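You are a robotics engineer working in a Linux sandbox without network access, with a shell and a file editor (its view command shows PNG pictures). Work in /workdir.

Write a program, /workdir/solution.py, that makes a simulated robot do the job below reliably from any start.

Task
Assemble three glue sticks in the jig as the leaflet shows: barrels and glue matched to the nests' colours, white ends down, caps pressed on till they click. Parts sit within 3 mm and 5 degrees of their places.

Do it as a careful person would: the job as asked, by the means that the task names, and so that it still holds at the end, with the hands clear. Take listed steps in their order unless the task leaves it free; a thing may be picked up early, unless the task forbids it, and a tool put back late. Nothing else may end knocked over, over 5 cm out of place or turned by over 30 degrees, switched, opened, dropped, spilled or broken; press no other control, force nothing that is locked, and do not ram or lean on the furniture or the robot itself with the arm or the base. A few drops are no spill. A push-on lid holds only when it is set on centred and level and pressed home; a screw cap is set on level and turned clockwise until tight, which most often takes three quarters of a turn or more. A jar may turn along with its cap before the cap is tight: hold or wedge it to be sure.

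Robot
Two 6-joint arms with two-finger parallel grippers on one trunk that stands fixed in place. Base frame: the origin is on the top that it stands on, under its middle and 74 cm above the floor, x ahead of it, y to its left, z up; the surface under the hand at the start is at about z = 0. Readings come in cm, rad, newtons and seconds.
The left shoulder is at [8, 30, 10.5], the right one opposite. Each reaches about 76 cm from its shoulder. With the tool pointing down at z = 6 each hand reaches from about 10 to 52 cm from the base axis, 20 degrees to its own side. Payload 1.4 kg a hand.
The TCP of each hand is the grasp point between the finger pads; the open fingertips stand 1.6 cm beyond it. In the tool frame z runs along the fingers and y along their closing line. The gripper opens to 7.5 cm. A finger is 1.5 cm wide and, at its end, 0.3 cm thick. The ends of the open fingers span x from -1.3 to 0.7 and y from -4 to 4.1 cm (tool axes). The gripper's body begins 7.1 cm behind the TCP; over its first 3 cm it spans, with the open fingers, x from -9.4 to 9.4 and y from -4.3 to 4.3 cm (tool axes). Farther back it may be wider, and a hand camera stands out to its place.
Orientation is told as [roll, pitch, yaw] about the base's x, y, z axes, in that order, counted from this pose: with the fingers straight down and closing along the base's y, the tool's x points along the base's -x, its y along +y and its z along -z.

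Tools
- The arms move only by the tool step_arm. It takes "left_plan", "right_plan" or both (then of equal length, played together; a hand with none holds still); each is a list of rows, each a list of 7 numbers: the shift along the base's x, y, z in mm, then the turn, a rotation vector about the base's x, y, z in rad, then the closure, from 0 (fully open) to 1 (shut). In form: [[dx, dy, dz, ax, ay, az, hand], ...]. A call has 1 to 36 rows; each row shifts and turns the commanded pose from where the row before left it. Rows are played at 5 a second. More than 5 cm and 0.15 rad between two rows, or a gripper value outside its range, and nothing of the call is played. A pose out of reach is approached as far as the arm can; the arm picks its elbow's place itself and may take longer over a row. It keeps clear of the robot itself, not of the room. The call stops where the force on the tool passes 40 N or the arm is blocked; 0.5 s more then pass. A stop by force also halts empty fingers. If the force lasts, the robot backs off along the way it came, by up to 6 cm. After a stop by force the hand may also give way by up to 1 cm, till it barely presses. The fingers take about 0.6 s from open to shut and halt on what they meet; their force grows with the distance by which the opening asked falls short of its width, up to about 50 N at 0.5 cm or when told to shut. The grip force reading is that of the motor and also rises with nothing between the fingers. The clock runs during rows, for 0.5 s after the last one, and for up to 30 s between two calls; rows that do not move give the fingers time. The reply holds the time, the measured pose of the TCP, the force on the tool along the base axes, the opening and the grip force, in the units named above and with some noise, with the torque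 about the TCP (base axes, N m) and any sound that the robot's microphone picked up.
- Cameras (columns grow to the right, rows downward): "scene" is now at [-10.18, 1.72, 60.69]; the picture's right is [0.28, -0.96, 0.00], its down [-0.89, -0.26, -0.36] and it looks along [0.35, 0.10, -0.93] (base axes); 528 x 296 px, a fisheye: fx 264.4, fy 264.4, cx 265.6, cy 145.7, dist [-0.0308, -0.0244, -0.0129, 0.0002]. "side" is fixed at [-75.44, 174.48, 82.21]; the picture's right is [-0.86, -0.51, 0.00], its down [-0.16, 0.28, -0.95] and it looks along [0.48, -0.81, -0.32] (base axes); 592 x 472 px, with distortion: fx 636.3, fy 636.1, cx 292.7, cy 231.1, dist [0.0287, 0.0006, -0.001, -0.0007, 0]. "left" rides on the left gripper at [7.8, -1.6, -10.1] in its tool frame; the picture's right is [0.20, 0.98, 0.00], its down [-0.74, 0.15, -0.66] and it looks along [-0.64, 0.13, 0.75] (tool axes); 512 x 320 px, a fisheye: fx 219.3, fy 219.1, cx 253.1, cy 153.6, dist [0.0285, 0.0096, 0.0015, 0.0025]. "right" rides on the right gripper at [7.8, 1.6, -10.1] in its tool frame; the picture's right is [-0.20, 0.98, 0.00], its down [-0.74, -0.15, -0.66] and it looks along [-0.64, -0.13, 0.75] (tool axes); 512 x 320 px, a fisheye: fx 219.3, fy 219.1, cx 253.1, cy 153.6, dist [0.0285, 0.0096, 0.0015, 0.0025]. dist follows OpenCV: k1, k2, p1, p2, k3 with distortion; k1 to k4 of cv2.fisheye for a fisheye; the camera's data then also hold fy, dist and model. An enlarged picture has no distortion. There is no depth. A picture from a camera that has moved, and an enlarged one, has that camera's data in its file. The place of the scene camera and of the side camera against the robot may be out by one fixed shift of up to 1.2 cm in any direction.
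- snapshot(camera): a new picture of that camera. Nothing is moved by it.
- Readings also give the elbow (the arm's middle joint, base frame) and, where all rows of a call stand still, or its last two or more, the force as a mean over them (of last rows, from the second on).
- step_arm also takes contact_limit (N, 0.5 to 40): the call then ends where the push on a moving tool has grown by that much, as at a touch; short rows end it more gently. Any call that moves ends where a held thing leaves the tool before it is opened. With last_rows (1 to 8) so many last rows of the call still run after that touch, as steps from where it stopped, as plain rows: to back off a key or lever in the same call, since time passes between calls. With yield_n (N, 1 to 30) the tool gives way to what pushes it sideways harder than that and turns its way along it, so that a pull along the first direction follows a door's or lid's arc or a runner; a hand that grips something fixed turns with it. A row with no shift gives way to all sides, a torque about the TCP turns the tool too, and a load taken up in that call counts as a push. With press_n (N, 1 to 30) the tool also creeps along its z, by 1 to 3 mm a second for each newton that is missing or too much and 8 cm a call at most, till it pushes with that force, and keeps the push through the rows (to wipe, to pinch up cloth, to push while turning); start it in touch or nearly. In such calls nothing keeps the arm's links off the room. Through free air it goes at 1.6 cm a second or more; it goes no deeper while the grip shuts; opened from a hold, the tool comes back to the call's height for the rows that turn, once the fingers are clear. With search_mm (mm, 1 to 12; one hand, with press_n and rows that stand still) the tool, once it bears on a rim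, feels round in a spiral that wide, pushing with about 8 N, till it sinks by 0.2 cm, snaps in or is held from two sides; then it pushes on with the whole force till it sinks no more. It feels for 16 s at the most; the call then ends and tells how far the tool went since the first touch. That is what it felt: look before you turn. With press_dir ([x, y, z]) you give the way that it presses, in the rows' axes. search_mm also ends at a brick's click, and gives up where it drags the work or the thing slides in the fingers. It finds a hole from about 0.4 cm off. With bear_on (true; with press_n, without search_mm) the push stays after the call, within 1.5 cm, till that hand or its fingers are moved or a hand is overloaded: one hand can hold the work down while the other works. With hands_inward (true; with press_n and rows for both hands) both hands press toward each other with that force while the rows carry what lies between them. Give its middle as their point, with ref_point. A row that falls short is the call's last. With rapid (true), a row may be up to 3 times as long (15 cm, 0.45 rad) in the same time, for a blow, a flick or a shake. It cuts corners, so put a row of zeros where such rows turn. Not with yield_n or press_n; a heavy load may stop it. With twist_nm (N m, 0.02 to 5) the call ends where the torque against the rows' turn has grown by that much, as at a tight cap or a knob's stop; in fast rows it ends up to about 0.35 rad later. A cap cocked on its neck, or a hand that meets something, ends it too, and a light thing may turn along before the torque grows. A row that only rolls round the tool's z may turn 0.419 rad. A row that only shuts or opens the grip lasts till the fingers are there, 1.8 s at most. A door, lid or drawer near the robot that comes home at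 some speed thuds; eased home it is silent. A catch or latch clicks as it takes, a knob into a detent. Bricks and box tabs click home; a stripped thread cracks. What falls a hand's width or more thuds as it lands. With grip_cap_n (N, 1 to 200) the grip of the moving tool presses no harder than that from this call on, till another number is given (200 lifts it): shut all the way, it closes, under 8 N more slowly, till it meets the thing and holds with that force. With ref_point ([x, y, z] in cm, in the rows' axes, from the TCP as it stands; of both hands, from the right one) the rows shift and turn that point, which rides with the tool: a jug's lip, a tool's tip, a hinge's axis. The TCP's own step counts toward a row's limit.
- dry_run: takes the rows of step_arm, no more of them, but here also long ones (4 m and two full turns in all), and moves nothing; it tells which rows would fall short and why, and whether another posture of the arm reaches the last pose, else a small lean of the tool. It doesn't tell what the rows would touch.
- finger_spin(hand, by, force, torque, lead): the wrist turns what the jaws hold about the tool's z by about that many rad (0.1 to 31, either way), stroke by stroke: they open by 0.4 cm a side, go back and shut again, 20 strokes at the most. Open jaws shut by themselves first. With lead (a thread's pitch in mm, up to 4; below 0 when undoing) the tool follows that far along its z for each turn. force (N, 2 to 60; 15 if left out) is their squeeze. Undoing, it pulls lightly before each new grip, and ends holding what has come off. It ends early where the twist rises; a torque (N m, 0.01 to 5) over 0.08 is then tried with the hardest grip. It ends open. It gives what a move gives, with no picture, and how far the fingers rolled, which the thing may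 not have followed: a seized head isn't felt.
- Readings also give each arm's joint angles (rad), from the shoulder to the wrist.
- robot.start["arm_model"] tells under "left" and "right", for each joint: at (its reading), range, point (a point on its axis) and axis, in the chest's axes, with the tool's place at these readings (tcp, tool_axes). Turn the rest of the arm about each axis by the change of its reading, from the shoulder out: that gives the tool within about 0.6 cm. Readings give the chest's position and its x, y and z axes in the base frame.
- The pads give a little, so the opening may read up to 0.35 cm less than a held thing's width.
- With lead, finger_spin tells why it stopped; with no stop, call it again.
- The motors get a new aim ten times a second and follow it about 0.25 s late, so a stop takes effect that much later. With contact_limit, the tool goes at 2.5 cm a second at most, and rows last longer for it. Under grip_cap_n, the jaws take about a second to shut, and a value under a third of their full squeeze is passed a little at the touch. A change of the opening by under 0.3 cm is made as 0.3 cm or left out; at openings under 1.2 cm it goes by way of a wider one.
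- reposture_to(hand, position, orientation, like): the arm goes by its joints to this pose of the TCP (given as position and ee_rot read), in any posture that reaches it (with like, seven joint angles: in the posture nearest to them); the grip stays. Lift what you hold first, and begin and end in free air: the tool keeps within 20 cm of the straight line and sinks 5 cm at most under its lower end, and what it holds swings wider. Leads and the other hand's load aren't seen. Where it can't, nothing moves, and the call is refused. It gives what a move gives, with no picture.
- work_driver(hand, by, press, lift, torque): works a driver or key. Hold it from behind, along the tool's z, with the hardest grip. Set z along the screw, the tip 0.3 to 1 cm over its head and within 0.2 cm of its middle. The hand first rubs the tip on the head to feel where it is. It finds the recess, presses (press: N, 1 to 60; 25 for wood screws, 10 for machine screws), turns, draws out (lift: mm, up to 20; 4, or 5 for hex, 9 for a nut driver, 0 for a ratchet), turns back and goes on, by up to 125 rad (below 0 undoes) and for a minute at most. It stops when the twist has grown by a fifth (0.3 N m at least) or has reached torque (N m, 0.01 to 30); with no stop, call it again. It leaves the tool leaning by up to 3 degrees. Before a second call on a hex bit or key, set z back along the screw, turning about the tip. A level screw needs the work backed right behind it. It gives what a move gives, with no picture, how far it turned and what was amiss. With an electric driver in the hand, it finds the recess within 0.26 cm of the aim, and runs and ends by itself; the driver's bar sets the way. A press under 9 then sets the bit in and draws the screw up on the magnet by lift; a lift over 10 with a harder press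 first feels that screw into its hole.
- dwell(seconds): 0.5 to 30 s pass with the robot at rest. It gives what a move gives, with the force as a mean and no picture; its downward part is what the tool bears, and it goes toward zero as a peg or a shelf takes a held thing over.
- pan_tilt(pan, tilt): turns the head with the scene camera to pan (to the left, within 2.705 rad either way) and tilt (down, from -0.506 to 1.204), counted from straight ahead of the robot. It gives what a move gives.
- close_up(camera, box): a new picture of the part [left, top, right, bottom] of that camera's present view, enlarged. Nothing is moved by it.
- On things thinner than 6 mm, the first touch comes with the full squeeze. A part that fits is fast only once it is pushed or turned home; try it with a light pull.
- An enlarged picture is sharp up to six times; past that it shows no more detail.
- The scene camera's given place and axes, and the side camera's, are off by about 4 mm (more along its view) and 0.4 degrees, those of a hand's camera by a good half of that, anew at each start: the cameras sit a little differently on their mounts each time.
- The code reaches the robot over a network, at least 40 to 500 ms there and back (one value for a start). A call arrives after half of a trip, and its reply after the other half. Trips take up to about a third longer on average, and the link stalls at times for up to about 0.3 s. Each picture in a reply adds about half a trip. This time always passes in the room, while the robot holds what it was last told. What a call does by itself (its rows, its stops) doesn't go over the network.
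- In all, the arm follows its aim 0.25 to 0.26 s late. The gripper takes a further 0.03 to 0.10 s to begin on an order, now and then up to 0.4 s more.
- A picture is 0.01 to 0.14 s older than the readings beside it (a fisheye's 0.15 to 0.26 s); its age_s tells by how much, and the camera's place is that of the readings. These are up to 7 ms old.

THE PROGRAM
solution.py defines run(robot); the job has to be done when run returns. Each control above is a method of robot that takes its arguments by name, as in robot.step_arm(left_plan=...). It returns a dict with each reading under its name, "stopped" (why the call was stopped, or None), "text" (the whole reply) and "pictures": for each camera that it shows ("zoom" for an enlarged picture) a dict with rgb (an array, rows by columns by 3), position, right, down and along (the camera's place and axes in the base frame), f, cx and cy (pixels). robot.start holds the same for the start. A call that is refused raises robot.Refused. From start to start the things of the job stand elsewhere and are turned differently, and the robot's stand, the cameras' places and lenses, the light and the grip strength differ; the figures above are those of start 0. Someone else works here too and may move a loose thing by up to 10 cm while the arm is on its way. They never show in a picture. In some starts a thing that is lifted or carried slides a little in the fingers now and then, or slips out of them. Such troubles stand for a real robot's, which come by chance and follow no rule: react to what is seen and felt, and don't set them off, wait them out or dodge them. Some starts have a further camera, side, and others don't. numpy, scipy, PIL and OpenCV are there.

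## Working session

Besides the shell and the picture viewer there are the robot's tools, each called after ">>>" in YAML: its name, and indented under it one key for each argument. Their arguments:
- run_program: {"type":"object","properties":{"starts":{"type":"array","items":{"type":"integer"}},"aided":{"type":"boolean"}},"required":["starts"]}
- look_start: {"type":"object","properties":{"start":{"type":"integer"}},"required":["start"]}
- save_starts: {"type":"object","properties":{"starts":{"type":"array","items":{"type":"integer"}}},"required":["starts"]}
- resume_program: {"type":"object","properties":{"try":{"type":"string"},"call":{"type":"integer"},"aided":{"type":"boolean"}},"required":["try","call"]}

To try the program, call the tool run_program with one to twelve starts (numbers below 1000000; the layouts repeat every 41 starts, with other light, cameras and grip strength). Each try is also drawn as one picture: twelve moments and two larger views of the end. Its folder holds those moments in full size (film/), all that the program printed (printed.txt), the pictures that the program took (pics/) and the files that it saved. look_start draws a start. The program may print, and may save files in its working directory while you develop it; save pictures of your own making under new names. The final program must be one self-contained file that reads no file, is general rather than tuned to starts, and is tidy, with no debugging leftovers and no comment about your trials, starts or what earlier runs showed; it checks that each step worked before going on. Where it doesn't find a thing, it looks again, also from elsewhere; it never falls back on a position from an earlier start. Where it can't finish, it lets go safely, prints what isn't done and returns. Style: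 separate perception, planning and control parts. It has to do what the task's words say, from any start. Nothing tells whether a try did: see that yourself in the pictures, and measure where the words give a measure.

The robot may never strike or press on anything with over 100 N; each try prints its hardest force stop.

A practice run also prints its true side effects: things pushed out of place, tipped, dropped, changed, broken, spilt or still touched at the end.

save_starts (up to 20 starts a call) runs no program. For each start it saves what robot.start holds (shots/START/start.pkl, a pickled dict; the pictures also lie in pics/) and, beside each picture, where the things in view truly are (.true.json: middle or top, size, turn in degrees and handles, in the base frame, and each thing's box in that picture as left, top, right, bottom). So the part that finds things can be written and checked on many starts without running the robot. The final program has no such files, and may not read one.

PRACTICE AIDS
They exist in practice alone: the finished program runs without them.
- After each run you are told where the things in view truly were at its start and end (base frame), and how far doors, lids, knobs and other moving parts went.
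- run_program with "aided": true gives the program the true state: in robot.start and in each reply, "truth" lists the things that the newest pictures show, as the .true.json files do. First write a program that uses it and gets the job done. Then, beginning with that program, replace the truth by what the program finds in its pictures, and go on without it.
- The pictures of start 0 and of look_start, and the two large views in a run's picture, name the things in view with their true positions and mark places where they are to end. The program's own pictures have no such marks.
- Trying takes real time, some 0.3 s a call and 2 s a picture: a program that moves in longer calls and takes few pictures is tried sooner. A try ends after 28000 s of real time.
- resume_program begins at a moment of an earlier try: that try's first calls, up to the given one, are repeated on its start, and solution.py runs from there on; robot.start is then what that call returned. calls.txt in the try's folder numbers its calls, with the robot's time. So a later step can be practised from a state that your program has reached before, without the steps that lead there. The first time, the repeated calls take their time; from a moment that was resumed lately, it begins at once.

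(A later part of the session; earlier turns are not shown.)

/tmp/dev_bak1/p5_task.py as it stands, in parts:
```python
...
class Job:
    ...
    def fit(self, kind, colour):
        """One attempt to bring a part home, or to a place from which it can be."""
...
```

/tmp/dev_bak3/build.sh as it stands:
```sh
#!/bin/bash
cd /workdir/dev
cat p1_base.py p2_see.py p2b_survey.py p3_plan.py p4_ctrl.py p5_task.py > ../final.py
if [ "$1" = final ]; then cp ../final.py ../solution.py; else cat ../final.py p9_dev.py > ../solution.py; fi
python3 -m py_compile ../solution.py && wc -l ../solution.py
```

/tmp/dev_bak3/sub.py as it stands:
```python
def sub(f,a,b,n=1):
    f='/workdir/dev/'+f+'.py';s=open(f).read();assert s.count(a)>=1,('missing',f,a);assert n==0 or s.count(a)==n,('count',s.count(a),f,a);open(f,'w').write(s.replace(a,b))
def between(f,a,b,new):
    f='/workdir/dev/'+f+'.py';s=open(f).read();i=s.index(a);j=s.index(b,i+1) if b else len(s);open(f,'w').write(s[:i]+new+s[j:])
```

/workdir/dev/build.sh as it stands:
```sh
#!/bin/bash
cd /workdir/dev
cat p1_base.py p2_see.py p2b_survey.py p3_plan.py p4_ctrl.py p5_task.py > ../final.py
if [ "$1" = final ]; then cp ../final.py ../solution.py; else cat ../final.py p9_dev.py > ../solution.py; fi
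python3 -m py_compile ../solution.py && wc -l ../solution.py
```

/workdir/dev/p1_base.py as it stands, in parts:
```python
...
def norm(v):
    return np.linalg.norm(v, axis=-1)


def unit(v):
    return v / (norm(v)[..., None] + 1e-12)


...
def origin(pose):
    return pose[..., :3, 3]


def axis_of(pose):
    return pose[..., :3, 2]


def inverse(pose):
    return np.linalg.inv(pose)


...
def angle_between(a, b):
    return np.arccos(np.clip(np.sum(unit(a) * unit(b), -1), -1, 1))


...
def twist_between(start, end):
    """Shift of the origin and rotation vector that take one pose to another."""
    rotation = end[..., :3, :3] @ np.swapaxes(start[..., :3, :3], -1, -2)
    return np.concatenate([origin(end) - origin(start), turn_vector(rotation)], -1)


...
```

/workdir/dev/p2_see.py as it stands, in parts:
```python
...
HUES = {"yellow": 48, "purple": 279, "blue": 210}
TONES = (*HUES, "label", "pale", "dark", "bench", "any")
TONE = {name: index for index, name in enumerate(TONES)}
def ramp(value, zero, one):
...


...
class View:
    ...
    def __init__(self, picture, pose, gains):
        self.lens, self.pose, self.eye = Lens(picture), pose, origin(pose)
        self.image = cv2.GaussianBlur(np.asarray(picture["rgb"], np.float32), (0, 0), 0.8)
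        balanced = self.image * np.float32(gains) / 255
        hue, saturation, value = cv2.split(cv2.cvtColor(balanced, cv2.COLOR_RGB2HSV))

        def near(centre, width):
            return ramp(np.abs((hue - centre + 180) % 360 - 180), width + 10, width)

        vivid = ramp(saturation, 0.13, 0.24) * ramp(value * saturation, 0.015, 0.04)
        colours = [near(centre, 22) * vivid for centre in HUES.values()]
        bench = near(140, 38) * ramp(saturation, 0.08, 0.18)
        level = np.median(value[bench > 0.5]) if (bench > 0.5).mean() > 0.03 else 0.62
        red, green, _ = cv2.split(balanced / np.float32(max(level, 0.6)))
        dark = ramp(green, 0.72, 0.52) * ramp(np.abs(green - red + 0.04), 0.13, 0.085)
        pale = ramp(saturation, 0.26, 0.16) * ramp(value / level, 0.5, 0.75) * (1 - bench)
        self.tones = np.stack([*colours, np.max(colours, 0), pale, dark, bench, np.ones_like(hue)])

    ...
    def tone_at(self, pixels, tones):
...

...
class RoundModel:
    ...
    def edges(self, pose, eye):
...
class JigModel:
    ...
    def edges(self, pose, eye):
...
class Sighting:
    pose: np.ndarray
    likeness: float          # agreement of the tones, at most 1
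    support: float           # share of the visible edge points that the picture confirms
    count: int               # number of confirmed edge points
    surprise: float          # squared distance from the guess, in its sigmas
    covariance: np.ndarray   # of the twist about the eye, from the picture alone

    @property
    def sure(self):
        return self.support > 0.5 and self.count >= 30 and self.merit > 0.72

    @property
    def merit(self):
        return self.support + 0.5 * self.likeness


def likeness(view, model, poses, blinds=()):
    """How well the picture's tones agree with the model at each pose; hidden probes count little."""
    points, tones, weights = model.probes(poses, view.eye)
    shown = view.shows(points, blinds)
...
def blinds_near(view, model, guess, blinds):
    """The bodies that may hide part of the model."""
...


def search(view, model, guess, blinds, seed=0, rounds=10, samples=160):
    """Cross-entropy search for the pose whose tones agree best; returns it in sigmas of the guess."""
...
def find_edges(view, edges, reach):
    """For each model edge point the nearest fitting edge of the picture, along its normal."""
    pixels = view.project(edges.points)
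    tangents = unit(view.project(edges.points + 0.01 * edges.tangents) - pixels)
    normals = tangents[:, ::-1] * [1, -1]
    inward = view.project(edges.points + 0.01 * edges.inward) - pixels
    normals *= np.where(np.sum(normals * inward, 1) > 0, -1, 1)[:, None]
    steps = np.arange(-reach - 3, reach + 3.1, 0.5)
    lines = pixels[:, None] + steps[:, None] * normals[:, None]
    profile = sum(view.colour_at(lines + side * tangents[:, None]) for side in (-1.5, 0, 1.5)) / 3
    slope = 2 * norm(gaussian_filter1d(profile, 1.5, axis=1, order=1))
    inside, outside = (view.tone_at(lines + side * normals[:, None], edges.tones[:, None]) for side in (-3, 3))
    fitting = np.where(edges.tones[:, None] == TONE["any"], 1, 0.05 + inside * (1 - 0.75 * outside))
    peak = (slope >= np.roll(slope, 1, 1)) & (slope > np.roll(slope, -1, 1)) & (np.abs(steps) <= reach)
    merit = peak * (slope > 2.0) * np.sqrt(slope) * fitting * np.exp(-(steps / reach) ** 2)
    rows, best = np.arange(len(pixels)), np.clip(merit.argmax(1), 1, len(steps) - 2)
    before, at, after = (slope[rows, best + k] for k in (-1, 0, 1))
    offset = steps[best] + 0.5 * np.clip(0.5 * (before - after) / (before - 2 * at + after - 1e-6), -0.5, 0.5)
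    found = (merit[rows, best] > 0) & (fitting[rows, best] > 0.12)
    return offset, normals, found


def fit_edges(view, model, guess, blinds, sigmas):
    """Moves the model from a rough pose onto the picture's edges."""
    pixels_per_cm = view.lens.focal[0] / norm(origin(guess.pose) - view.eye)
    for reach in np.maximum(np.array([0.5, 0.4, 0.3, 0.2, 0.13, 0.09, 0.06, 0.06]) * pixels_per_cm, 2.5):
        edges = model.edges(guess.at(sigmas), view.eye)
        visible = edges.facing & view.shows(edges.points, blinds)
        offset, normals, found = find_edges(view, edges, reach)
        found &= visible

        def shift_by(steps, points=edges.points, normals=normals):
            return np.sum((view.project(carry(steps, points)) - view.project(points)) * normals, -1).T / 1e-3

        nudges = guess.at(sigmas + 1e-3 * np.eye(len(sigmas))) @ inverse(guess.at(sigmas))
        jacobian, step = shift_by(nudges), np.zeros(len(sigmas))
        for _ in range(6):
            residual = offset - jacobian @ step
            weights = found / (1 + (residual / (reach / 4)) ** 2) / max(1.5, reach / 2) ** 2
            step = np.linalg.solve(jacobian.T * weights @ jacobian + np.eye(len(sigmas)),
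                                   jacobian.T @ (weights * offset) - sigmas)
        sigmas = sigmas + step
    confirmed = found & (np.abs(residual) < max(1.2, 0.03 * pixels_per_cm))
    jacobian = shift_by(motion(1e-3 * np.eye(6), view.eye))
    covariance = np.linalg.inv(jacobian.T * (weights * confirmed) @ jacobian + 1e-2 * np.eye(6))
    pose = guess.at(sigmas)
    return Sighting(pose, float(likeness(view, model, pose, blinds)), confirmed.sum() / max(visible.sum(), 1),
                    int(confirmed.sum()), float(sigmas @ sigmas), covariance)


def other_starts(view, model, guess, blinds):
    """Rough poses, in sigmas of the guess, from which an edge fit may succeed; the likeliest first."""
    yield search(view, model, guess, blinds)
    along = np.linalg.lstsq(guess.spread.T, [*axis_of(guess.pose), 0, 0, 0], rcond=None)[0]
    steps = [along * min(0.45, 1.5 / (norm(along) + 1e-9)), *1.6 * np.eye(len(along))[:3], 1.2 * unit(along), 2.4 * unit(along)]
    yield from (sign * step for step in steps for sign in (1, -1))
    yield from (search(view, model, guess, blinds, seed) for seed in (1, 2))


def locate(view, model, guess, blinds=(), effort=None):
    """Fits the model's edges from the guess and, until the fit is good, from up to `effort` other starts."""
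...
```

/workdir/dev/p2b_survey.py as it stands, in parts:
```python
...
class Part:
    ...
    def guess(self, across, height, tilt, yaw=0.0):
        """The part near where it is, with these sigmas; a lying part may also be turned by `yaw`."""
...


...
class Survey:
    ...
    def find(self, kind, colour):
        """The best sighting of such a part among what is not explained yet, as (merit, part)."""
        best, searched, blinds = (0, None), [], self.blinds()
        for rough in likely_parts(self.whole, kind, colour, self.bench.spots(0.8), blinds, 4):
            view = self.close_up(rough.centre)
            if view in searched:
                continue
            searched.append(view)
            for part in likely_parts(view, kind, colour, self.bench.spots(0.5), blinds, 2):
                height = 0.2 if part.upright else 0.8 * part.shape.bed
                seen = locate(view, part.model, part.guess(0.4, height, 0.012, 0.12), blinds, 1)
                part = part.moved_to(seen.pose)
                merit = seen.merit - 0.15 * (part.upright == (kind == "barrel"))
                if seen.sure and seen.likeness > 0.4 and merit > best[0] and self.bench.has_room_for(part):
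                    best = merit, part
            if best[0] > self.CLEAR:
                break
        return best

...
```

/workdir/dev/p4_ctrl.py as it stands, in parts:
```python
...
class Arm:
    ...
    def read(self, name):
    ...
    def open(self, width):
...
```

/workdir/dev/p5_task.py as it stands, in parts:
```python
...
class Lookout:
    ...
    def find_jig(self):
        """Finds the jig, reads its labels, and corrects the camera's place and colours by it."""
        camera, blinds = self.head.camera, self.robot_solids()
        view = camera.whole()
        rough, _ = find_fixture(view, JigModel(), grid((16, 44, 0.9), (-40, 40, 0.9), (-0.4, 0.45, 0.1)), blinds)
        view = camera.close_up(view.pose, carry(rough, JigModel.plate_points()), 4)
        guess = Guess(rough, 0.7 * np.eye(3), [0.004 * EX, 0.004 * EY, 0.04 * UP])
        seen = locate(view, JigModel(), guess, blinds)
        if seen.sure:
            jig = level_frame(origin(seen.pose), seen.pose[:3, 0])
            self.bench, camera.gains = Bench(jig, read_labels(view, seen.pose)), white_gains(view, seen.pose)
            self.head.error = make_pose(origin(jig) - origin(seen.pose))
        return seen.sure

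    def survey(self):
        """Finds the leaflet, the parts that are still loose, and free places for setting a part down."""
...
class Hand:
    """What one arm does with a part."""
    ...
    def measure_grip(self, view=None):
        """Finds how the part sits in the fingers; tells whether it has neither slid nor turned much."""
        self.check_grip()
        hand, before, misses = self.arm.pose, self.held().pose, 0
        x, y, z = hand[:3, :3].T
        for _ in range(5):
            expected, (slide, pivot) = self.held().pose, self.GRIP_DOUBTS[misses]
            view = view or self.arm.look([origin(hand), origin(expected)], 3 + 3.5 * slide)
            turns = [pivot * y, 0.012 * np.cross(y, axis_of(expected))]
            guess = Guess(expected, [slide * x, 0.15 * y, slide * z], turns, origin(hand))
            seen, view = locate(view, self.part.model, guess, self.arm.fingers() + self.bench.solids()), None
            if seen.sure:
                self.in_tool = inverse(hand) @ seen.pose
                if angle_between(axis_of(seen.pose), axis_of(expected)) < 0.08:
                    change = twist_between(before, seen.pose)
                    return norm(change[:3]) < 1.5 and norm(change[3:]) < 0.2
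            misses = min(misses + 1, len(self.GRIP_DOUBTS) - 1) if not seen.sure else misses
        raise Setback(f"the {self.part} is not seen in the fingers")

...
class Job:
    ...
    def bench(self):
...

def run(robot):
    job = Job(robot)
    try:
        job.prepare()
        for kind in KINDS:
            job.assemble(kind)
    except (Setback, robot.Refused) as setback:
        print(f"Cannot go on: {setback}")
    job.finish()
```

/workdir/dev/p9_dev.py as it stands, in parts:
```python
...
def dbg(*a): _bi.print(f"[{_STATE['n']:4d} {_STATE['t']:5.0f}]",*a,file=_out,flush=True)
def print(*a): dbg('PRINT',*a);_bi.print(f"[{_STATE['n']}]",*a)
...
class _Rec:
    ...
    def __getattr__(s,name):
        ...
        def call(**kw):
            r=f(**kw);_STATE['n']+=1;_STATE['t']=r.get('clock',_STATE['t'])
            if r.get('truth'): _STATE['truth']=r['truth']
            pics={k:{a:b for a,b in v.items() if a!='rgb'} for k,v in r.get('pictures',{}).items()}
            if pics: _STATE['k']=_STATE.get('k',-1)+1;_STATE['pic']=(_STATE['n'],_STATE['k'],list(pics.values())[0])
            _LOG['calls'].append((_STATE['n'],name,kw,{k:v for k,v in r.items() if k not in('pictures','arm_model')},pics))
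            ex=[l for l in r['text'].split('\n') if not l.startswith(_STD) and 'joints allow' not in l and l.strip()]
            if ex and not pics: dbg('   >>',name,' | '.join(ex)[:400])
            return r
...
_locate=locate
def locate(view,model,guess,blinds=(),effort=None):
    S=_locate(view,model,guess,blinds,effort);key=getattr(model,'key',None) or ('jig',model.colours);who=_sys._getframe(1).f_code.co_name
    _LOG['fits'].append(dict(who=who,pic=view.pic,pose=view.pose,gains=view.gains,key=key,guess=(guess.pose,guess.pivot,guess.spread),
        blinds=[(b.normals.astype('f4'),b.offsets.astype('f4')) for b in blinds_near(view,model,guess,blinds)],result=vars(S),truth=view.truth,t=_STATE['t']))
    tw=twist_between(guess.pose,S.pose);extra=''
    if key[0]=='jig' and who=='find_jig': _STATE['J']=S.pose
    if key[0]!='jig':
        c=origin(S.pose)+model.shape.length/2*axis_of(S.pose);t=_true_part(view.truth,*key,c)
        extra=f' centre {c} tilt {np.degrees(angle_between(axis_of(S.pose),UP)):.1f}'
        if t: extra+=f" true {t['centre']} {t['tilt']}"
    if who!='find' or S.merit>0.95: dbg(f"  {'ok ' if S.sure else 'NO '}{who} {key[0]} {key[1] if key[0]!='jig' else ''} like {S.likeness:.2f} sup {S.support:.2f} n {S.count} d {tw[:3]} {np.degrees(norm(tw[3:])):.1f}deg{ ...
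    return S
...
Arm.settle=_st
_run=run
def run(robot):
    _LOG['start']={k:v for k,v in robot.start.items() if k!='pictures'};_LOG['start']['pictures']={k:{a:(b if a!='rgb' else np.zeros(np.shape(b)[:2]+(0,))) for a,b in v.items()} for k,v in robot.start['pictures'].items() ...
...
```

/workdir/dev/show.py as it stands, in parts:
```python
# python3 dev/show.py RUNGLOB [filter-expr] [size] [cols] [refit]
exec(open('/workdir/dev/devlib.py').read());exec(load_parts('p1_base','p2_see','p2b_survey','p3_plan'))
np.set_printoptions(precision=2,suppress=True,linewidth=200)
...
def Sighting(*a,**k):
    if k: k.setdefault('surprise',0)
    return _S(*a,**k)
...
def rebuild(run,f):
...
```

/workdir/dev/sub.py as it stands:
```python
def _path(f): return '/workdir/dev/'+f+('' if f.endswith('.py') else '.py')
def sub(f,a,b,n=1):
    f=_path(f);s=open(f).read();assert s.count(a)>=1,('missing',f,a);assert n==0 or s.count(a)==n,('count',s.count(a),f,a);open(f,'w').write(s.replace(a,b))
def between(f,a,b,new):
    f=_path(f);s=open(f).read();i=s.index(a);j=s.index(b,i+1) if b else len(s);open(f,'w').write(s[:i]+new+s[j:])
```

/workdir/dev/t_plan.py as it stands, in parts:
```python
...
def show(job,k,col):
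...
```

View /workdir/view/m.png

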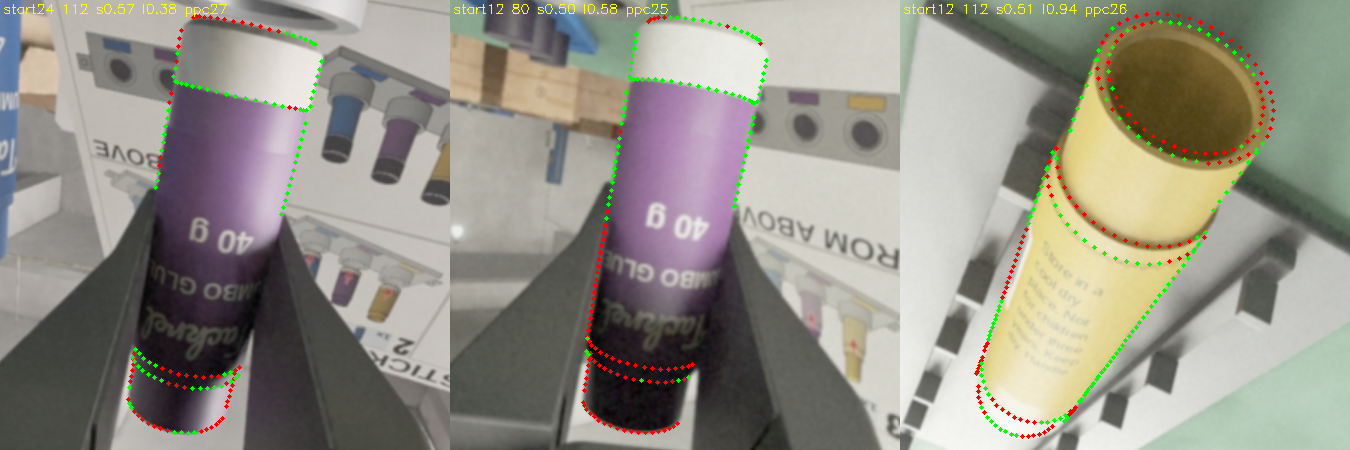

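```bash
cd /workdir; cp -r dev /tmp/dev_bak4; cat > /tmp/e.py <<'EOF'
exec(open('/workdir/dev/sub.py').read())
sub('p2_see','TONES = (*HUES, "label", "pale", "dark", "bench", "any")','TONES = (*HUES, "label", "pale", "dark", "bench", "shade", "any")')
sub('p2_see','''        self.tones = np.stack([*colours, np.max(colours, 0), pale, dark, bench, np.ones_like(hue)])''',
'''        shade = ramp(value / level, 0.4, 0.2)
        self.tones = np.stack([*colours, np.max(colours, 0), pale, dark, bench, shade, np.ones_like(hue)])''')
sub('p2_see','''    fitting = np.where(edges.tones''','''    inside = np.maximum(inside, 0.3 * view.tone_at(lines - 3 * normals[:, None], TONE["shade"]))
    fitting = np.where(edges.tones''')
sub('p2_see','''    surprise: float          # squared distance from the guess, in its sigmas
''','''    sigmas: np.ndarray       # where it lies from the guess
''')
sub('p2_see','''        return self.support + 0.5 * self.likeness
''','''        return self.support + 0.5 * self.likeness

    @property
    def credit(self):
        return self.merit - 0.01 * self.sigmas @ self.sigmas
''')
sub('p2_see','''def fit_edges(view, model, guess, blinds, sigmas):
    """Moves the model from a rough pose onto the picture's edges."""
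''','''def fit_edges(view, model, guess, blinds, sigmas, farthest=0.5):
    """Moves the model from a rough pose onto the picture's edges, looking for them ever less far."""
    reaches = np.array([0.5, 0.4, 0.3, 0.2, 0.13, 0.09, 0.06, 0.06])
''')
sub('p2_see','np.maximum(np.array([0.5, 0.4, 0.3, 0.2, 0.13, 0.09, 0.06, 0.06]) * pixels_per_cm, 2.5)','np.maximum(reaches[reaches <= farthest] * pixels_per_cm, 2.5)')
sub('p2_see','int(confirmed.sum()), float(sigmas @ sigmas), covariance)','int(confirmed.sum()), sigmas, covariance)')
between('p2_see','def other_starts(',None,'''def locate(view, model, guess, blinds=(), thorough=True):
    """Fits the model's edges from the guess, then from other starts until the fit is good."""
    blinds = blinds_near(view, model, guess, blinds)
    along = np.linalg.lstsq(guess.spread.T, [*axis_of(guess.pose), 0, 0, 0], rcond=None)[0]    # one cm, in sigmas
    shifts = np.eye(len(along))[:3]
    best = fit_edges(view, model, guess, blinds, 0 * along)

    def improve(enough, starts, farthest=0.5):
        nonlocal best
        starts = iter(starts)
        while not (best.sure and best.support > enough) and (start := next(starts, None)) is not None:
            best = max(best, fit_edges(view, model, guess, blinds, start, farthest), key=lambda fit: fit.credit)

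    def both_ways(*steps):
        return [sign * step for step in steps for sign in (1, -1)]

    improve(0.85, (search(view, model, guess, blinds, seed) for seed in [0]))
    if thorough:
        improve(0.85, both_ways(min(0.45, 1.5 / norm(along)) * along))
        improve(0.7, both_ways(*1.6 * shifts, 1.2 * unit(along), 2.4 * unit(along)))
        improve(0.6, (search(view, model, guess, blinds, seed) for seed in (1, 2)))
        nudges = both_ways(0.25 * along, *0.15 * shifts / norm(guess.spread[:3])[:, None])
        improve(0.75, (best.sigmas + nudge for nudge in nudges), 0.13)
    return best
''')
sub('p2b_survey','0.012, 0.12), blinds, 1)','0.012, 0.12), blinds, thorough=False)')
sub('p9_dev','def locate(view,model,guess,blinds=(),effort=None):','def locate(view,model,guess,blinds=(),thorough=True):')
sub('p9_dev','S=_locate(view,model,guess,blinds,effort)','S=_locate(view,model,guess,blinds,thorough)')
sub('show',"    if k: k.setdefault('surprise',0)","    if k: k.pop('surprise',0);k.setdefault('sigmas',np.zeros(1))")
EOF
python3 /tmp/e.py && dev/build.sh && cat > dev/t_refit.py <<'EOF'
# refits all logged hand-camera fits of some runs and lists those that change
exec(open('/workdir/dev/show.py').read().split("if __name__")[0])
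import collections
stat=collections.defaultdict(list)
for g in sys.argv[1:]:
  for run in sorted(glob.glob('/workdir/runs/'+g+'*')):
    L=pickle.load(open(run+'/log.pkl','rb'))
    for f in L['fits']:
        if f['who'] in('find','calibrate','find_jig'): continue
        O=Sighting(**f['result'])
        if O.support>0.8 and f['pic'][0]%4: continue
        v,m,gg,bl=rebuild(run,f);t=time.time();S=locate(v,m,gg,bl);t=time.time()-t
        d=norm(origin(S.pose)-origin(O.pose));stat[f['who'],f['key'][0]].append((O.support,S.support,t))
        if S.sure!=O.sure or (S.sure and d>0.12) or (not S.sure and S.support>0.4): print(run[-11:],f['pic'][0],f['who'],f['key'][0],f'{O.sure:d}{S.sure:d} sup {O.support:.2f}->{S.support:.2f} like {S.likeness:.2f} moved {d:.2f} sig {norm(S.sigmas):.1f}')
for k,v in stat.items(): v=np.array(v);print(k,len(v),v.mean(0))
EOF
(python3 dev/t_refit.py 015 > /tmp/a.txt &  python3 dev/t_refit.py 016 > /tmp/b.txt; wait); cat /tmp/a.txt /tmp/b.txt
```

```text
1898 ../solution.py
015_start24 110 measure_grip barrel 11 sup 0.59->0.72 like 0.42 moved 0.13 sig 0.3
015_start34 99 measure_grip barrel 11 sup 0.57->0.77 like 0.53 moved 0.12 sig 0.1
015_start34 344 sight core 11 sup 0.64->0.67 like 0.93 moved 0.32 sig 1.5
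015_start34 379 seen_in_seat core 00 sup 0.43->0.43 like 0.44 moved 0.00 sig 0.2
015_start34 469 seen_in_seat cap 11 sup 0.67->0.77 like 0.71 moved 0.23 sig 0.9
/015_start5 302 seen_in_seat core 00 sup 0.42->0.42 like 0.54 moved 0.00 sig 0.6
/015_start5 333 measure_grip core 11 sup 0.74->0.79 like 0.84 moved 0.80 sig 2.3
/015_start9 123 measure_grip barrel 11 sup 0.51->0.85 like 1.00 moved 1.03 sig 5.5
/015_start9 243 find_mouth jig 01 sup 0.36->0.93 like 0.09 moved 0.55 sig 2.0
/015_start9 250 measure_grip barrel 11 sup 0.51->0.61 like 0.48 moved 0.13 sig 0.3
/015_start9 338 seen_in_seat core 00 sup 0.40->0.40 like 0.52 moved 0.00 sig 0.1
('sight', 'barrel') 23 [0.8  0.8  0.22]
('measure_grip', 'barrel') 59 [0.71 0.77 0.31]
('find_mouth', 'jig') 16 [0.83 0.86 0.21]
('sight', 'core') 9 [0.92 0.92 0.09]
('measure_grip', 'core') 32 [0.81 0.81 0.15]
('seen_in_seat', 'core') 10 [0.77 0.77 0.28]
('sight', 'cap') 24 [0.71 0.72 0.21]
('find_mouth', 'filled barrel') 25 [0.76 0.76 0.38]
('measure_grip', 'cap') 16 [0.9  0.9  0.05]
('seen_in_seat', 'barrel') 10 [0.14 0.15 0.73]
('find_mouth', 'barrel') 27 [0.75 0.76 0.3 ]
('seen_in_seat', 'cap') 5 [0.82 0.83 0.12]
016_start12 80 measure_grip barrel 01 sup 0.50->0.70 like 0.58 moved 0.00 sig 0.2
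016_start12 112 sight barrel 01 sup 0.40->0.79 like 0.94 moved 0.48 sig 1.5
016_start12 285 sight cap 11 sup 0.64->0.60 like 0.85 moved 0.38 sig 3.5
016_start29 247 measure_grip core 00 sup 0.43->0.44 like 0.94 moved 0.01 sig 5.0
016_start29 248 measure_grip core 11 sup 0.57->0.95 like 0.99 moved 0.69 sig 2.5
016_start39 203 measure_grip core 00 sup 0.48->0.48 like 0.55 moved 0.00 sig 2.8
016_start39 204 measure_grip core 01 sup 0.49->0.69 like 0.65 moved 0.98 sig 2.8
016_start39 205 measure_grip core 01 sup 0.48->0.68 like 0.65 moved 1.10 sig 2.8
016_start39 206 measure_grip core 01 sup 0.49->0.68 like 0.65 moved 0.80 sig 2.8
016_start39 207 measure_grip core 01 sup 0.48->0.68 like 0.65 moved 1.11 sig 2.7
016_start39 211 measure_grip core 00 sup 0.41->0.44 like 0.47 moved 0.57 sig 2.6
016_start39 212 measure_grip core 11 sup 0.55->0.80 like 0.80 moved 0.55 sig 2.8
016_start39 397 seen_in_seat cap 11 sup 0.70->0.87 like 0.70 moved 0.31 sig 1.4
/016_start8 111 find_mouth jig 01 sup 0.35->0.95 like 0.12 moved 0.54 sig 1.9
/016_start8 118 find_mouth jig 01 sup 0.35->0.91 like 0.04 moved 0.55 sig 2.3
/016_start8 119 find_mouth jig 01 sup 0.38->0.91 like 0.04 moved 0.83 sig 2.3
/016_start8 120 find_mouth jig 01 sup 0.38->0.90 like 0.04 moved 0.39 sig 2.3
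/016_start8 150 find_mouth jig 01 sup 0.38->0.95 like 0.08 moved 0.55 sig 1.8
/016_start8 156 find_mouth jig 01 sup 0.38->0.93 like 0.10 moved 0.54 sig 2.4
/016_start8 157 find_mouth jig 01 sup 0.42->0.92 like 0.12 moved 0.52 sig 2.4
/016_start8 158 find_mouth jig 01 sup 0.36->0.93 like 0.11 moved 0.48 sig 2.4
('sight', 'barrel') 26 [0.77 0.79 0.28]
('measure_grip', 'barrel') 100 [0.71 0.76 0.3 ]
('find_mouth', 'jig') 30 [0.72 0.87 0.24]
('seen_in_seat', 'barrel') 8 [0.55 0.56 0.39]
('seen_in_seat', 'core') 5 [0.95 0.95 0.03]
('sight', 'core') 11 [0.88 0.88 0.09]
('measure_grip', 'core') 56 [0.75 0.78 0.22]
('find_mouth', 'barrel') 37 [0.77 0.78 0.24]
('sight', 'cap') 34 [0.7  0.71 0.23]
('measure_grip', 'cap') 30 [0.87 0.87 0.06]
('find_mouth', 'filled barrel') 36 [0.74 0.75 0.4 ]
('seen_in_seat', 'cap') 7 [0.75 0.77 0.15]
```

```bash
cd /workdir; python3 dev/t_conf.py 330 4 015_start5:333:meas 016_start12:285:sight 015_start34:344:sight 016_start39:397:seen; grep -h "^\[ 33[234] " runs/015_start5/out.txt | cut -c1-170;  grep -h "^\[ 28[3-9] " runs/016_start12/out.txt | cut -c1-170
```

```text
[ 332   582]     settle 8 calls, off mm [ 0.42  0.76 -0.74] 0.4deg
[ 333   582]   ok measure_grip core yellow like 0.84 sup 0.74 n 106 d [-0.06  0.03 -0.03] 0.0deg centre [27.75  7.29 16.43] tilt 0.3 true [27.7, 7.2, 17.0] 1
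[ 333   582]   ok find_mouth barrel yellow like 0.68 sup 0.76 n 127 d [-0.08  0.01  0.03] 0.4deg centre [27.69  7.18  6.46] tilt 0.4 true [28.0, 7.5, 6.4] 0
[ 285   524]   ok sight cap None like 0.78 sup 0.64 n 63 d [ 0.03 -1.14  1.2 ] 1.6deg centre [ 35.25 -12.67   2.93] tilt 1.5 true [35.4, -11.6, 1.9] 0
[ 286   526]     settle 1 calls, off mm [-0.68  1.01 -2.97] 0.5deg
[ 287   526]   ok sight cap None like 0.74 sup 0.68 n 67 d [0.09 0.01 0.17] 0.6deg centre [ 35.33 -12.65   3.09] tilt 2.0 true [35.4, -11.6, 1.9] 0
[ 289   529]     settle 1 calls, off mm [0.58 0.44 0.2 ] 0.2deg
```

View /workdir/view/m.png

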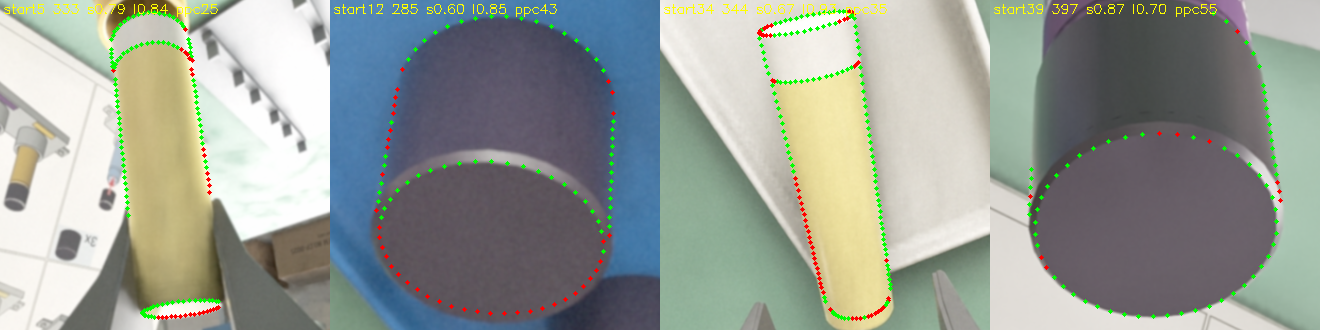

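```bash
cd /workdir; cat > /tmp/e.py <<'EOF'
exec(open('/workdir/dev/sub.py').read())
sub('p5_task','''            if seen.sure:
                self.in_tool = inverse(hand) @ seen.pose
                if angle_between(axis_of(seen.pose), axis_of(expected)) < 0.08:
                    change = twist_between(before, seen.pose)
                    return norm(change[:3]) < 1.5 and norm(change[3:]) < 0.2
            misses = min(misses + 1, len(self.GRIP_DOUBTS) - 1) if not seen.sure else misses
''','''            if not seen.sure:
                misses = min(misses + 1, len(self.GRIP_DOUBTS) - 1)
                continue
            self.in_tool, change = inverse(hand) @ seen.pose, twist_between(before, seen.pose)
            if norm(seen.sigmas) < 2.5 and angle_between(axis_of(seen.pose), axis_of(expected)) < 0.08:
                return norm(change[:3]) < 1.5 and norm(change[3:]) < 0.2
''')
sub('p5_task','''        for _ in range(5):
            expected, (slide''','''        for _ in range(6):
            expected, (slide''')
EOF
python3 /tmp/e.py; dev/build.sh; (python3 dev/t_plan.py $(seq 0 2 40) > /tmp/a.txt 2>&1 &  python3 dev/t_plan.py $(seq 1 2 39) > /tmp/b.txt 2>&1; wait); sort -n /tmp/a.txt /tmp/b.txt | cut -c1-200
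```

```text
1898 ../solution.py
Still running in the background as job /tmp/bash_jobs.1000/39aa5845dc59 (pid 5715).
```

```bash
cat /tmp/bash_jobs.1000/39aa5845dc59/stdout | cut -c1-190; cat /tmp/bash_jobs.1000/39aa5845dc59/stderr
```

```text
1898 ../solution.py
 0 yj   0 l3.0,h4,65 l3.8,h4,65 l3.8,h4,65 | l0.7,h7,30 l1.7,h6,60 l0.1,h6,30 | r0.7,h2,25 r0.7,h2,20 r0.6,h2,20 | 23
 1 yj -20 l4.3,h6,75 l4.6,h4,70 r1.6,h5,105Rr1.7,h5,60 | r0.3,h6,30 r0.2,h6,30 r0.8,h6,20 | r0.7,h2,15 r0.8,h2,20 r3.1,h2,40 | 79
 2 yj  -5 l1.2,h5,100Rl1.6,h5,65 l3.9,h4,65 l1.1,h5,100Rl2.9,h5,70 | r0.7,h7,30 r0.2,h6,30 l0.2,h6,35 | r0.7,h2,25 r0.7,h2,20 r1.1,h2,20 | 65
 3 yj  20 l3.5,h4,65 l4.3,h4,65 l3.7,h4,65 | l0.3,h6,30 l0.1,h6,30 l0.1,h6,30 | l0.7,h2,20 l0.7,h2,20 r0.7,h2,25 | 27
 4 yj -20 l4.2,h6,75 l4.5,h4,70 l1.2,h5,100Rr2.4,h5,70 | r0.3,h6,30 r0.2,h6,30 r0.2,h6,30 | r0.6,h2,20 r0.7,h2,25 r0.8,h2,15 | 41
 5 yj   0 l1.2,h5,100Rl2.0,h5,65 l1.2,h5,100Rr2.8,h5,60 l1.2,h5,100Rr2.5,h5,60 | r0.8,h7,30 r0.2,h6,30 r0.2,h6,30 | r0.7,h2,25 r0.7,h2,20 r0.7,h2,15 | 80
 6 yj  10 l3.3,h4,65 l3.8,h4,65 l1.3,h5,105Rr1.4,h5,60 | l0.3,h6,30 l0.1,h6,30 l0.1,h6,30 | r1.0,h2,35 r0.8,h2,25 r0.6,h2,20 | 47
 7 yj  10 l3.3,h4,65 l3.8,h4,65 l4.8,h6,70 | l0.3,h6,25 l0.1,h6,30 l0.1,h6,30 | l0.8,h2,20 r0.6,h2,25 r0.3,h2,20 | 51
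 8 yj   0 l3.5,h5,70 l3.8,h4,65 l4.1,h5,70 | l1.3,h7,40 r0.7,h6, 0Rr0.1,h6,30 l0.2,h6,35 | r0.7,h2,25 r0.7,h2,20 r0.3,h2,20 | 45
 9 yj  -5 l1.2,h5,100Rl1.6,h5,65 l3.9,h4,65 l1.1,h5,100Rl2.9,h5,70 | r2.4,h6,20 r0.4,h6,25 l0.7,h6,55 | r0.7,h2,20 r0.6,h2,20 r0.8,h2,20 | 70
10 yj  10 l3.3,h4,65 l3.8,h4,65 l3.7,h4,65 | l0.6,h7,30 l0.1,h6,30 l0.1,h6,30 | l0.6,h2,20 r0.6,h2,25 r0.8,h2,20 | 29
11 yj  10 l3.3,h4,65 l3.8,h4,65 l4.1,h4,70 | l0.2,h6,30 r0.1,h6,30 l0.1,h6,30 | l0.9,h2,30 r0.8,h2,25 r0.6,h2,20 | 25
12 yj  20 l1.4,h5,95Rl1.6,h5,60 l4.3,h4,65 l3.9,h5,70 | l0.3,h6,30 l0.2,h6,30 l0.1,h6,30 | l0.7,h2,20 l1.0,h2,25 r0.8,h2,25 | 38
13 yj  10 l3.3,h4,65 l3.8,h4,65 l3.7,h4,65 | l0.2,h6,30 l0.2,h6,30 l0.1,h6,30 | l0.9,h2,20 r0.7,h2,25 r0.6,h2,20 | 23
14 yj  10 l3.3,h4,65 l3.8,h4,65 l4.9,h6,70 | l0.2,h6,30 r0.2,h6,30 l0.1,h6,30 | l0.9,h2,35 r0.7,h2,25 r0.4,h2,20 | 32
15 yj   0 l3.0,h4,65 l3.8,h4,65 l3.8,h4,65 | l3.2,h7,50 r1.3,h6,20 l0.5,h6,45 | r0.7,h2,20 r0.7,h2,20 r0.5,h2,20 | 19
16 yj -20 l3.9,h5,70 l4.7,h6,75 l1.2,h5,100Rr2.4,h5,70 | r0.5,h6,30 r0.1,h6,30 r0.2,h6,30 | r0.7,h2,15 r0.8,h2,20 r0.6,h2,20 | 58
17 yj   0 l3.0,h4,65 l3.8,h4,65 l3.5,h5,60Rr0.2,h5,50 | l0.3,h6,30 l0.4,h6,40 l0.1,h6,30 | r0.8,h2,25 r0.7,h2,15 r0.6,h2,20 | 49
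18 yj  10 l3.3,h4,65 l3.8,h4,65 l4.1,h4,70 | l0.2,h6,30 l0.2,h6,30 l0.1,h6,30 | l0.9,h2,30 r0.8,h2,25 r0.3,h2,20 | 23
19 yj  20 l1.3,h5,105Rr1.1,h5,60 l4.4,h4,65 l3.7,h4,65 | l0.3,h6,30 l0.1,h6,30 l0.1,h6,30 | l0.7,h2,20 l0.8,h2,20 r0.7,h2,25 | 42
20 yj -20 l3.9,h5,70 l4.5,h4,70 l1.2,h5,100Rr2.4,h5,70 | r0.2,h6,30 r0.1,h6,30 r0.2,h6,30 | r0.7,h2,15 r0.7,h2,15 r0.5,h2,20 | 39
21 yj -20 l3.9,h5,70 l4.6,h4,70 l1.2,h5,100Rr2.4,h5,70 | r0.4,h6,25 r0.1,h6,30 r0.2,h6,30 | r0.6,h2,20 r0.6,h2,20 r0.7,h2,20 | 52
22 yj  10 l4.2,h4,70 l3.7,h4,65 l4.2,h6,75 | l0.4,h6,30 l1.4,h6,60 l0.1,h6,30 | l0.9,h2,25 r0.8,h2,25 r0.5,h2,20 | 22
23 yj   0 l3.0,h4,65 l3.8,h4,65 l3.8,h4,65 | r0.7,h7,30 r0.4,h6,25 r0.2,h6,30 | r0.7,h2,25 r0.7,h2,20 r0.7,h2,15 | 21
24 yj  10 l1.7,h5,115Rr1.1,h5,60 l3.8,h4,65 l1.7,h4,120Rr1.4,h5,60 | l0.2,h6,30 r0.2,h6,30 l0.1,h6,30 | r1.0,h2,35 r0.8,h2,25 r1.0,h2,20 | 67
25 yj  10 l1.4,h5,95Rl1.5,h5,60 l3.8,h4,65 l1.3,h5,100Rl2.4,h5,65 | l0.2,h6,30 l0.1,h6,30 l0.1,h6,30 | l0.8,h2,30 r0.6,h2,25 r0.3,h2,20 | 46
26 yj  10 l3.3,h4,65 l4.0,h4,65 l1.3,h5,100Rr1.2,h5,60 | l0.2,h6,30 r0.2,h6,30 l0.2,h6,35 | l1.0,h2,35 r0.9,h2,25 r0.5,h2,20 | 45
27 yj  10 l3.3,h4,65 l3.8,h4,65 l4.0,h4,70 | l0.2,h6,30 l0.2,h6,30 l0.1,h6,30 | l0.9,h2,30 r0.7,h2,25 r0.6,h2,20 | 24
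28 yj  -5 l2.8,h4,65 l3.9,h4,65 l3.9,h4,65 | r1.3,h7,25 r0.2,h6,30 l0.2,h6,35 | r0.7,h2,20 r0.6,h2,20 r0.5,h2,20 | 22
29 yj -20 l1.3,h5,100Rr1.7,h5,65 l1.2,h5,100Rr2.4,h5,70 l1.2,h5,100Rr2.4,h5,70 | r0.2,h6,30 r0.1,h6,30 r0.2,h6,30 | r0.7,h2,20 r0.7,h2,20 r0.7,h2,20 | 77
30 yj  10 l3.3,h4,65 l3.8,h4,65 l3.7,h4,65 | l0.2,h6,30 l0.2,h6,30 l0.1,h6,30 | l0.9,h2,20 r0.8,h2,25 r0.6,h2,20 | 25
31 yj  10 l4.4,h6,75 l3.7,h4,65 l4.0,h4,70 | l0.2,h6,30 l0.1,h6,30 l0.1,h6,30 | l0.7,h2,25 r0.8,h2,25 r0.3,h2,20 | 23
32 yj  10 l1.4,h5,95Rl1.5,h5,60 l3.8,h4,65 l1.4,h5,95Rl2.7,h5,60 | l0.3,h6,30 l0.1,h6,30 l0.1,h6,30 | l0.7,h2,25 r0.7,h2,25 r0.3,h2,20 | 50
33 yj  20 l1.4,h5,95Rl1.6,h5,60 l4.3,h4,65 l1.4,h5,100Rl2.6,h5,65 | l0.3,h6,30 l0.2,h6,30 l0.1,h6,30 | l0.7,h2,20 l0.7,h2,20 r0.7,h2,25 | 52
34 yj -20 l4.2,h6,75 l4.5,h4,70 r1.8,h5,100Rr1.6,h5,60 | r0.5,h6,20 r0.2,h6,30 r0.3,h6,30 | r0.7,h2,20 r0.7,h2,20 r1.3,h2,25 | 60
35 yj -20 l3.9,h5,70 l4.5,h4,70 r1.6,h5,105Rr2.0,h5,65 | r0.3,h6,30 r0.1,h6,30 r0.2,h6,30 | r0.7,h2,15 r0.6,h2,15 r1.0,h2,15 | 68
36 yj   0 l3.0,h4,65 l3.8,h4,65 l3.8,h4,65 | l0.7,h6,35 r0.2,h6,30 l0.1,h6,30 | r0.8,h2,25 r0.7,h2,20 r0.5,h2,20 | 22
37 yj   5 l3.2,h4,65 l3.8,h4,65 l5.1,h5,60 | l0.3,h6,30 l0.2,h6,30 r0.1,h6,30 | r0.8,h2,25 r0.5,h2,20 r0.6,h2,20 | 32
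38 yj -20 l3.9,h5,70 l4.6,h4,70 r1.4,h5,105Rr2.5,h5,65 | r0.3,h6,30 r0.1,h6,30 r0.2,h6,30 | r0.7,h2,15 r0.7,h2,15 r0.9,h2,20 | 57
39 yj -20 l3.9,h5,70 l4.5,h4,70 r1.4,h5,105Rr2.5,h5,65 | r0.2,h6,30 r0.2,h6,30 r0.2,h6,30 | r0.6,h2,15 r0.7,h2,15 r0.6,h2,20 | 38
40 yj  10 l1.4,h5,95Rl1.5,h5,60 l3.8,h4,65 l1.8,h5,115Rr1.5,h5,65 | l0.3,h6,30 l0.1,h6,30 l0.1,h6,30 | l0.8,h2,30 r0.8,h2,25 r0.3,h2,20 | 42
```

```bash
cd /workdir; cat > /tmp/e.py <<'EOF'
exec(open('/workdir/dev/sub.py').read())
sub('p9_dev','''            r=f(**kw);_STATE['n']+=1;''','''            drop=name=='step_arm' and _STATE.pop('drop',None)
            if drop:
                key=[k for k in kw if k.endswith('_plan')][0];rows=kw[key];k=int(len(rows)*_RNG.uniform(0.15,0.95))
                kw[key]=[row[:6]+[0.25 if i>=k else row[6]] for i,row in enumerate(rows[:k+3])];dbg('DROP',drop,'at row',k,'of',len(rows))
            r=f(**kw)
            if drop: r=dict(r,stopped='dropped on purpose')
            _STATE['n']+=1;''')
sub('p9_dev','''_run=run
''','''_travel=Hand.travel
def _tv(s,joints):
    if s.part and DROPS.get(s.part.kind) and _sys._getframe(2).f_code.co_name=='put_in':
        mark=(s.part.kind,len(s.bench.placed))
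        if mark not in _STATE: _STATE[mark]=1;DROPS[s.part.kind]-=1;_STATE['drop']=str(s.part)
    try: _travel(s,joints)
    finally: _STATE.pop('drop',None)
Hand.travel=_tv
_run=run
''')
sub('p9_dev','''def run(robot):
''','''def run(robot):
    global _RNG;_RNG=np.random.default_rng(int(abs(sum(robot.start['left_position']))*1e4))
''')
EOF
python3 /tmp/e.py; cat > dev/build.sh <<'EOF'
#!/bin/bash
cd /workdir/dev
cat p1_base.py p2_see.py p2b_survey.py p3_plan.py p4_ctrl.py p5_task.py > ../final.py
if [ "$1" = final ]; then cp ../final.py ../solution.py; else cat ../final.py p9_dev.py > ../solution.py; echo "DROPS=dict($1)" >> ../solution.py; fi
python3 -m py_compile ../solution.py && wc -l ../solution.py
EOF
dev/build.sh cap=3
```

```text
1914 ../solution.py
```

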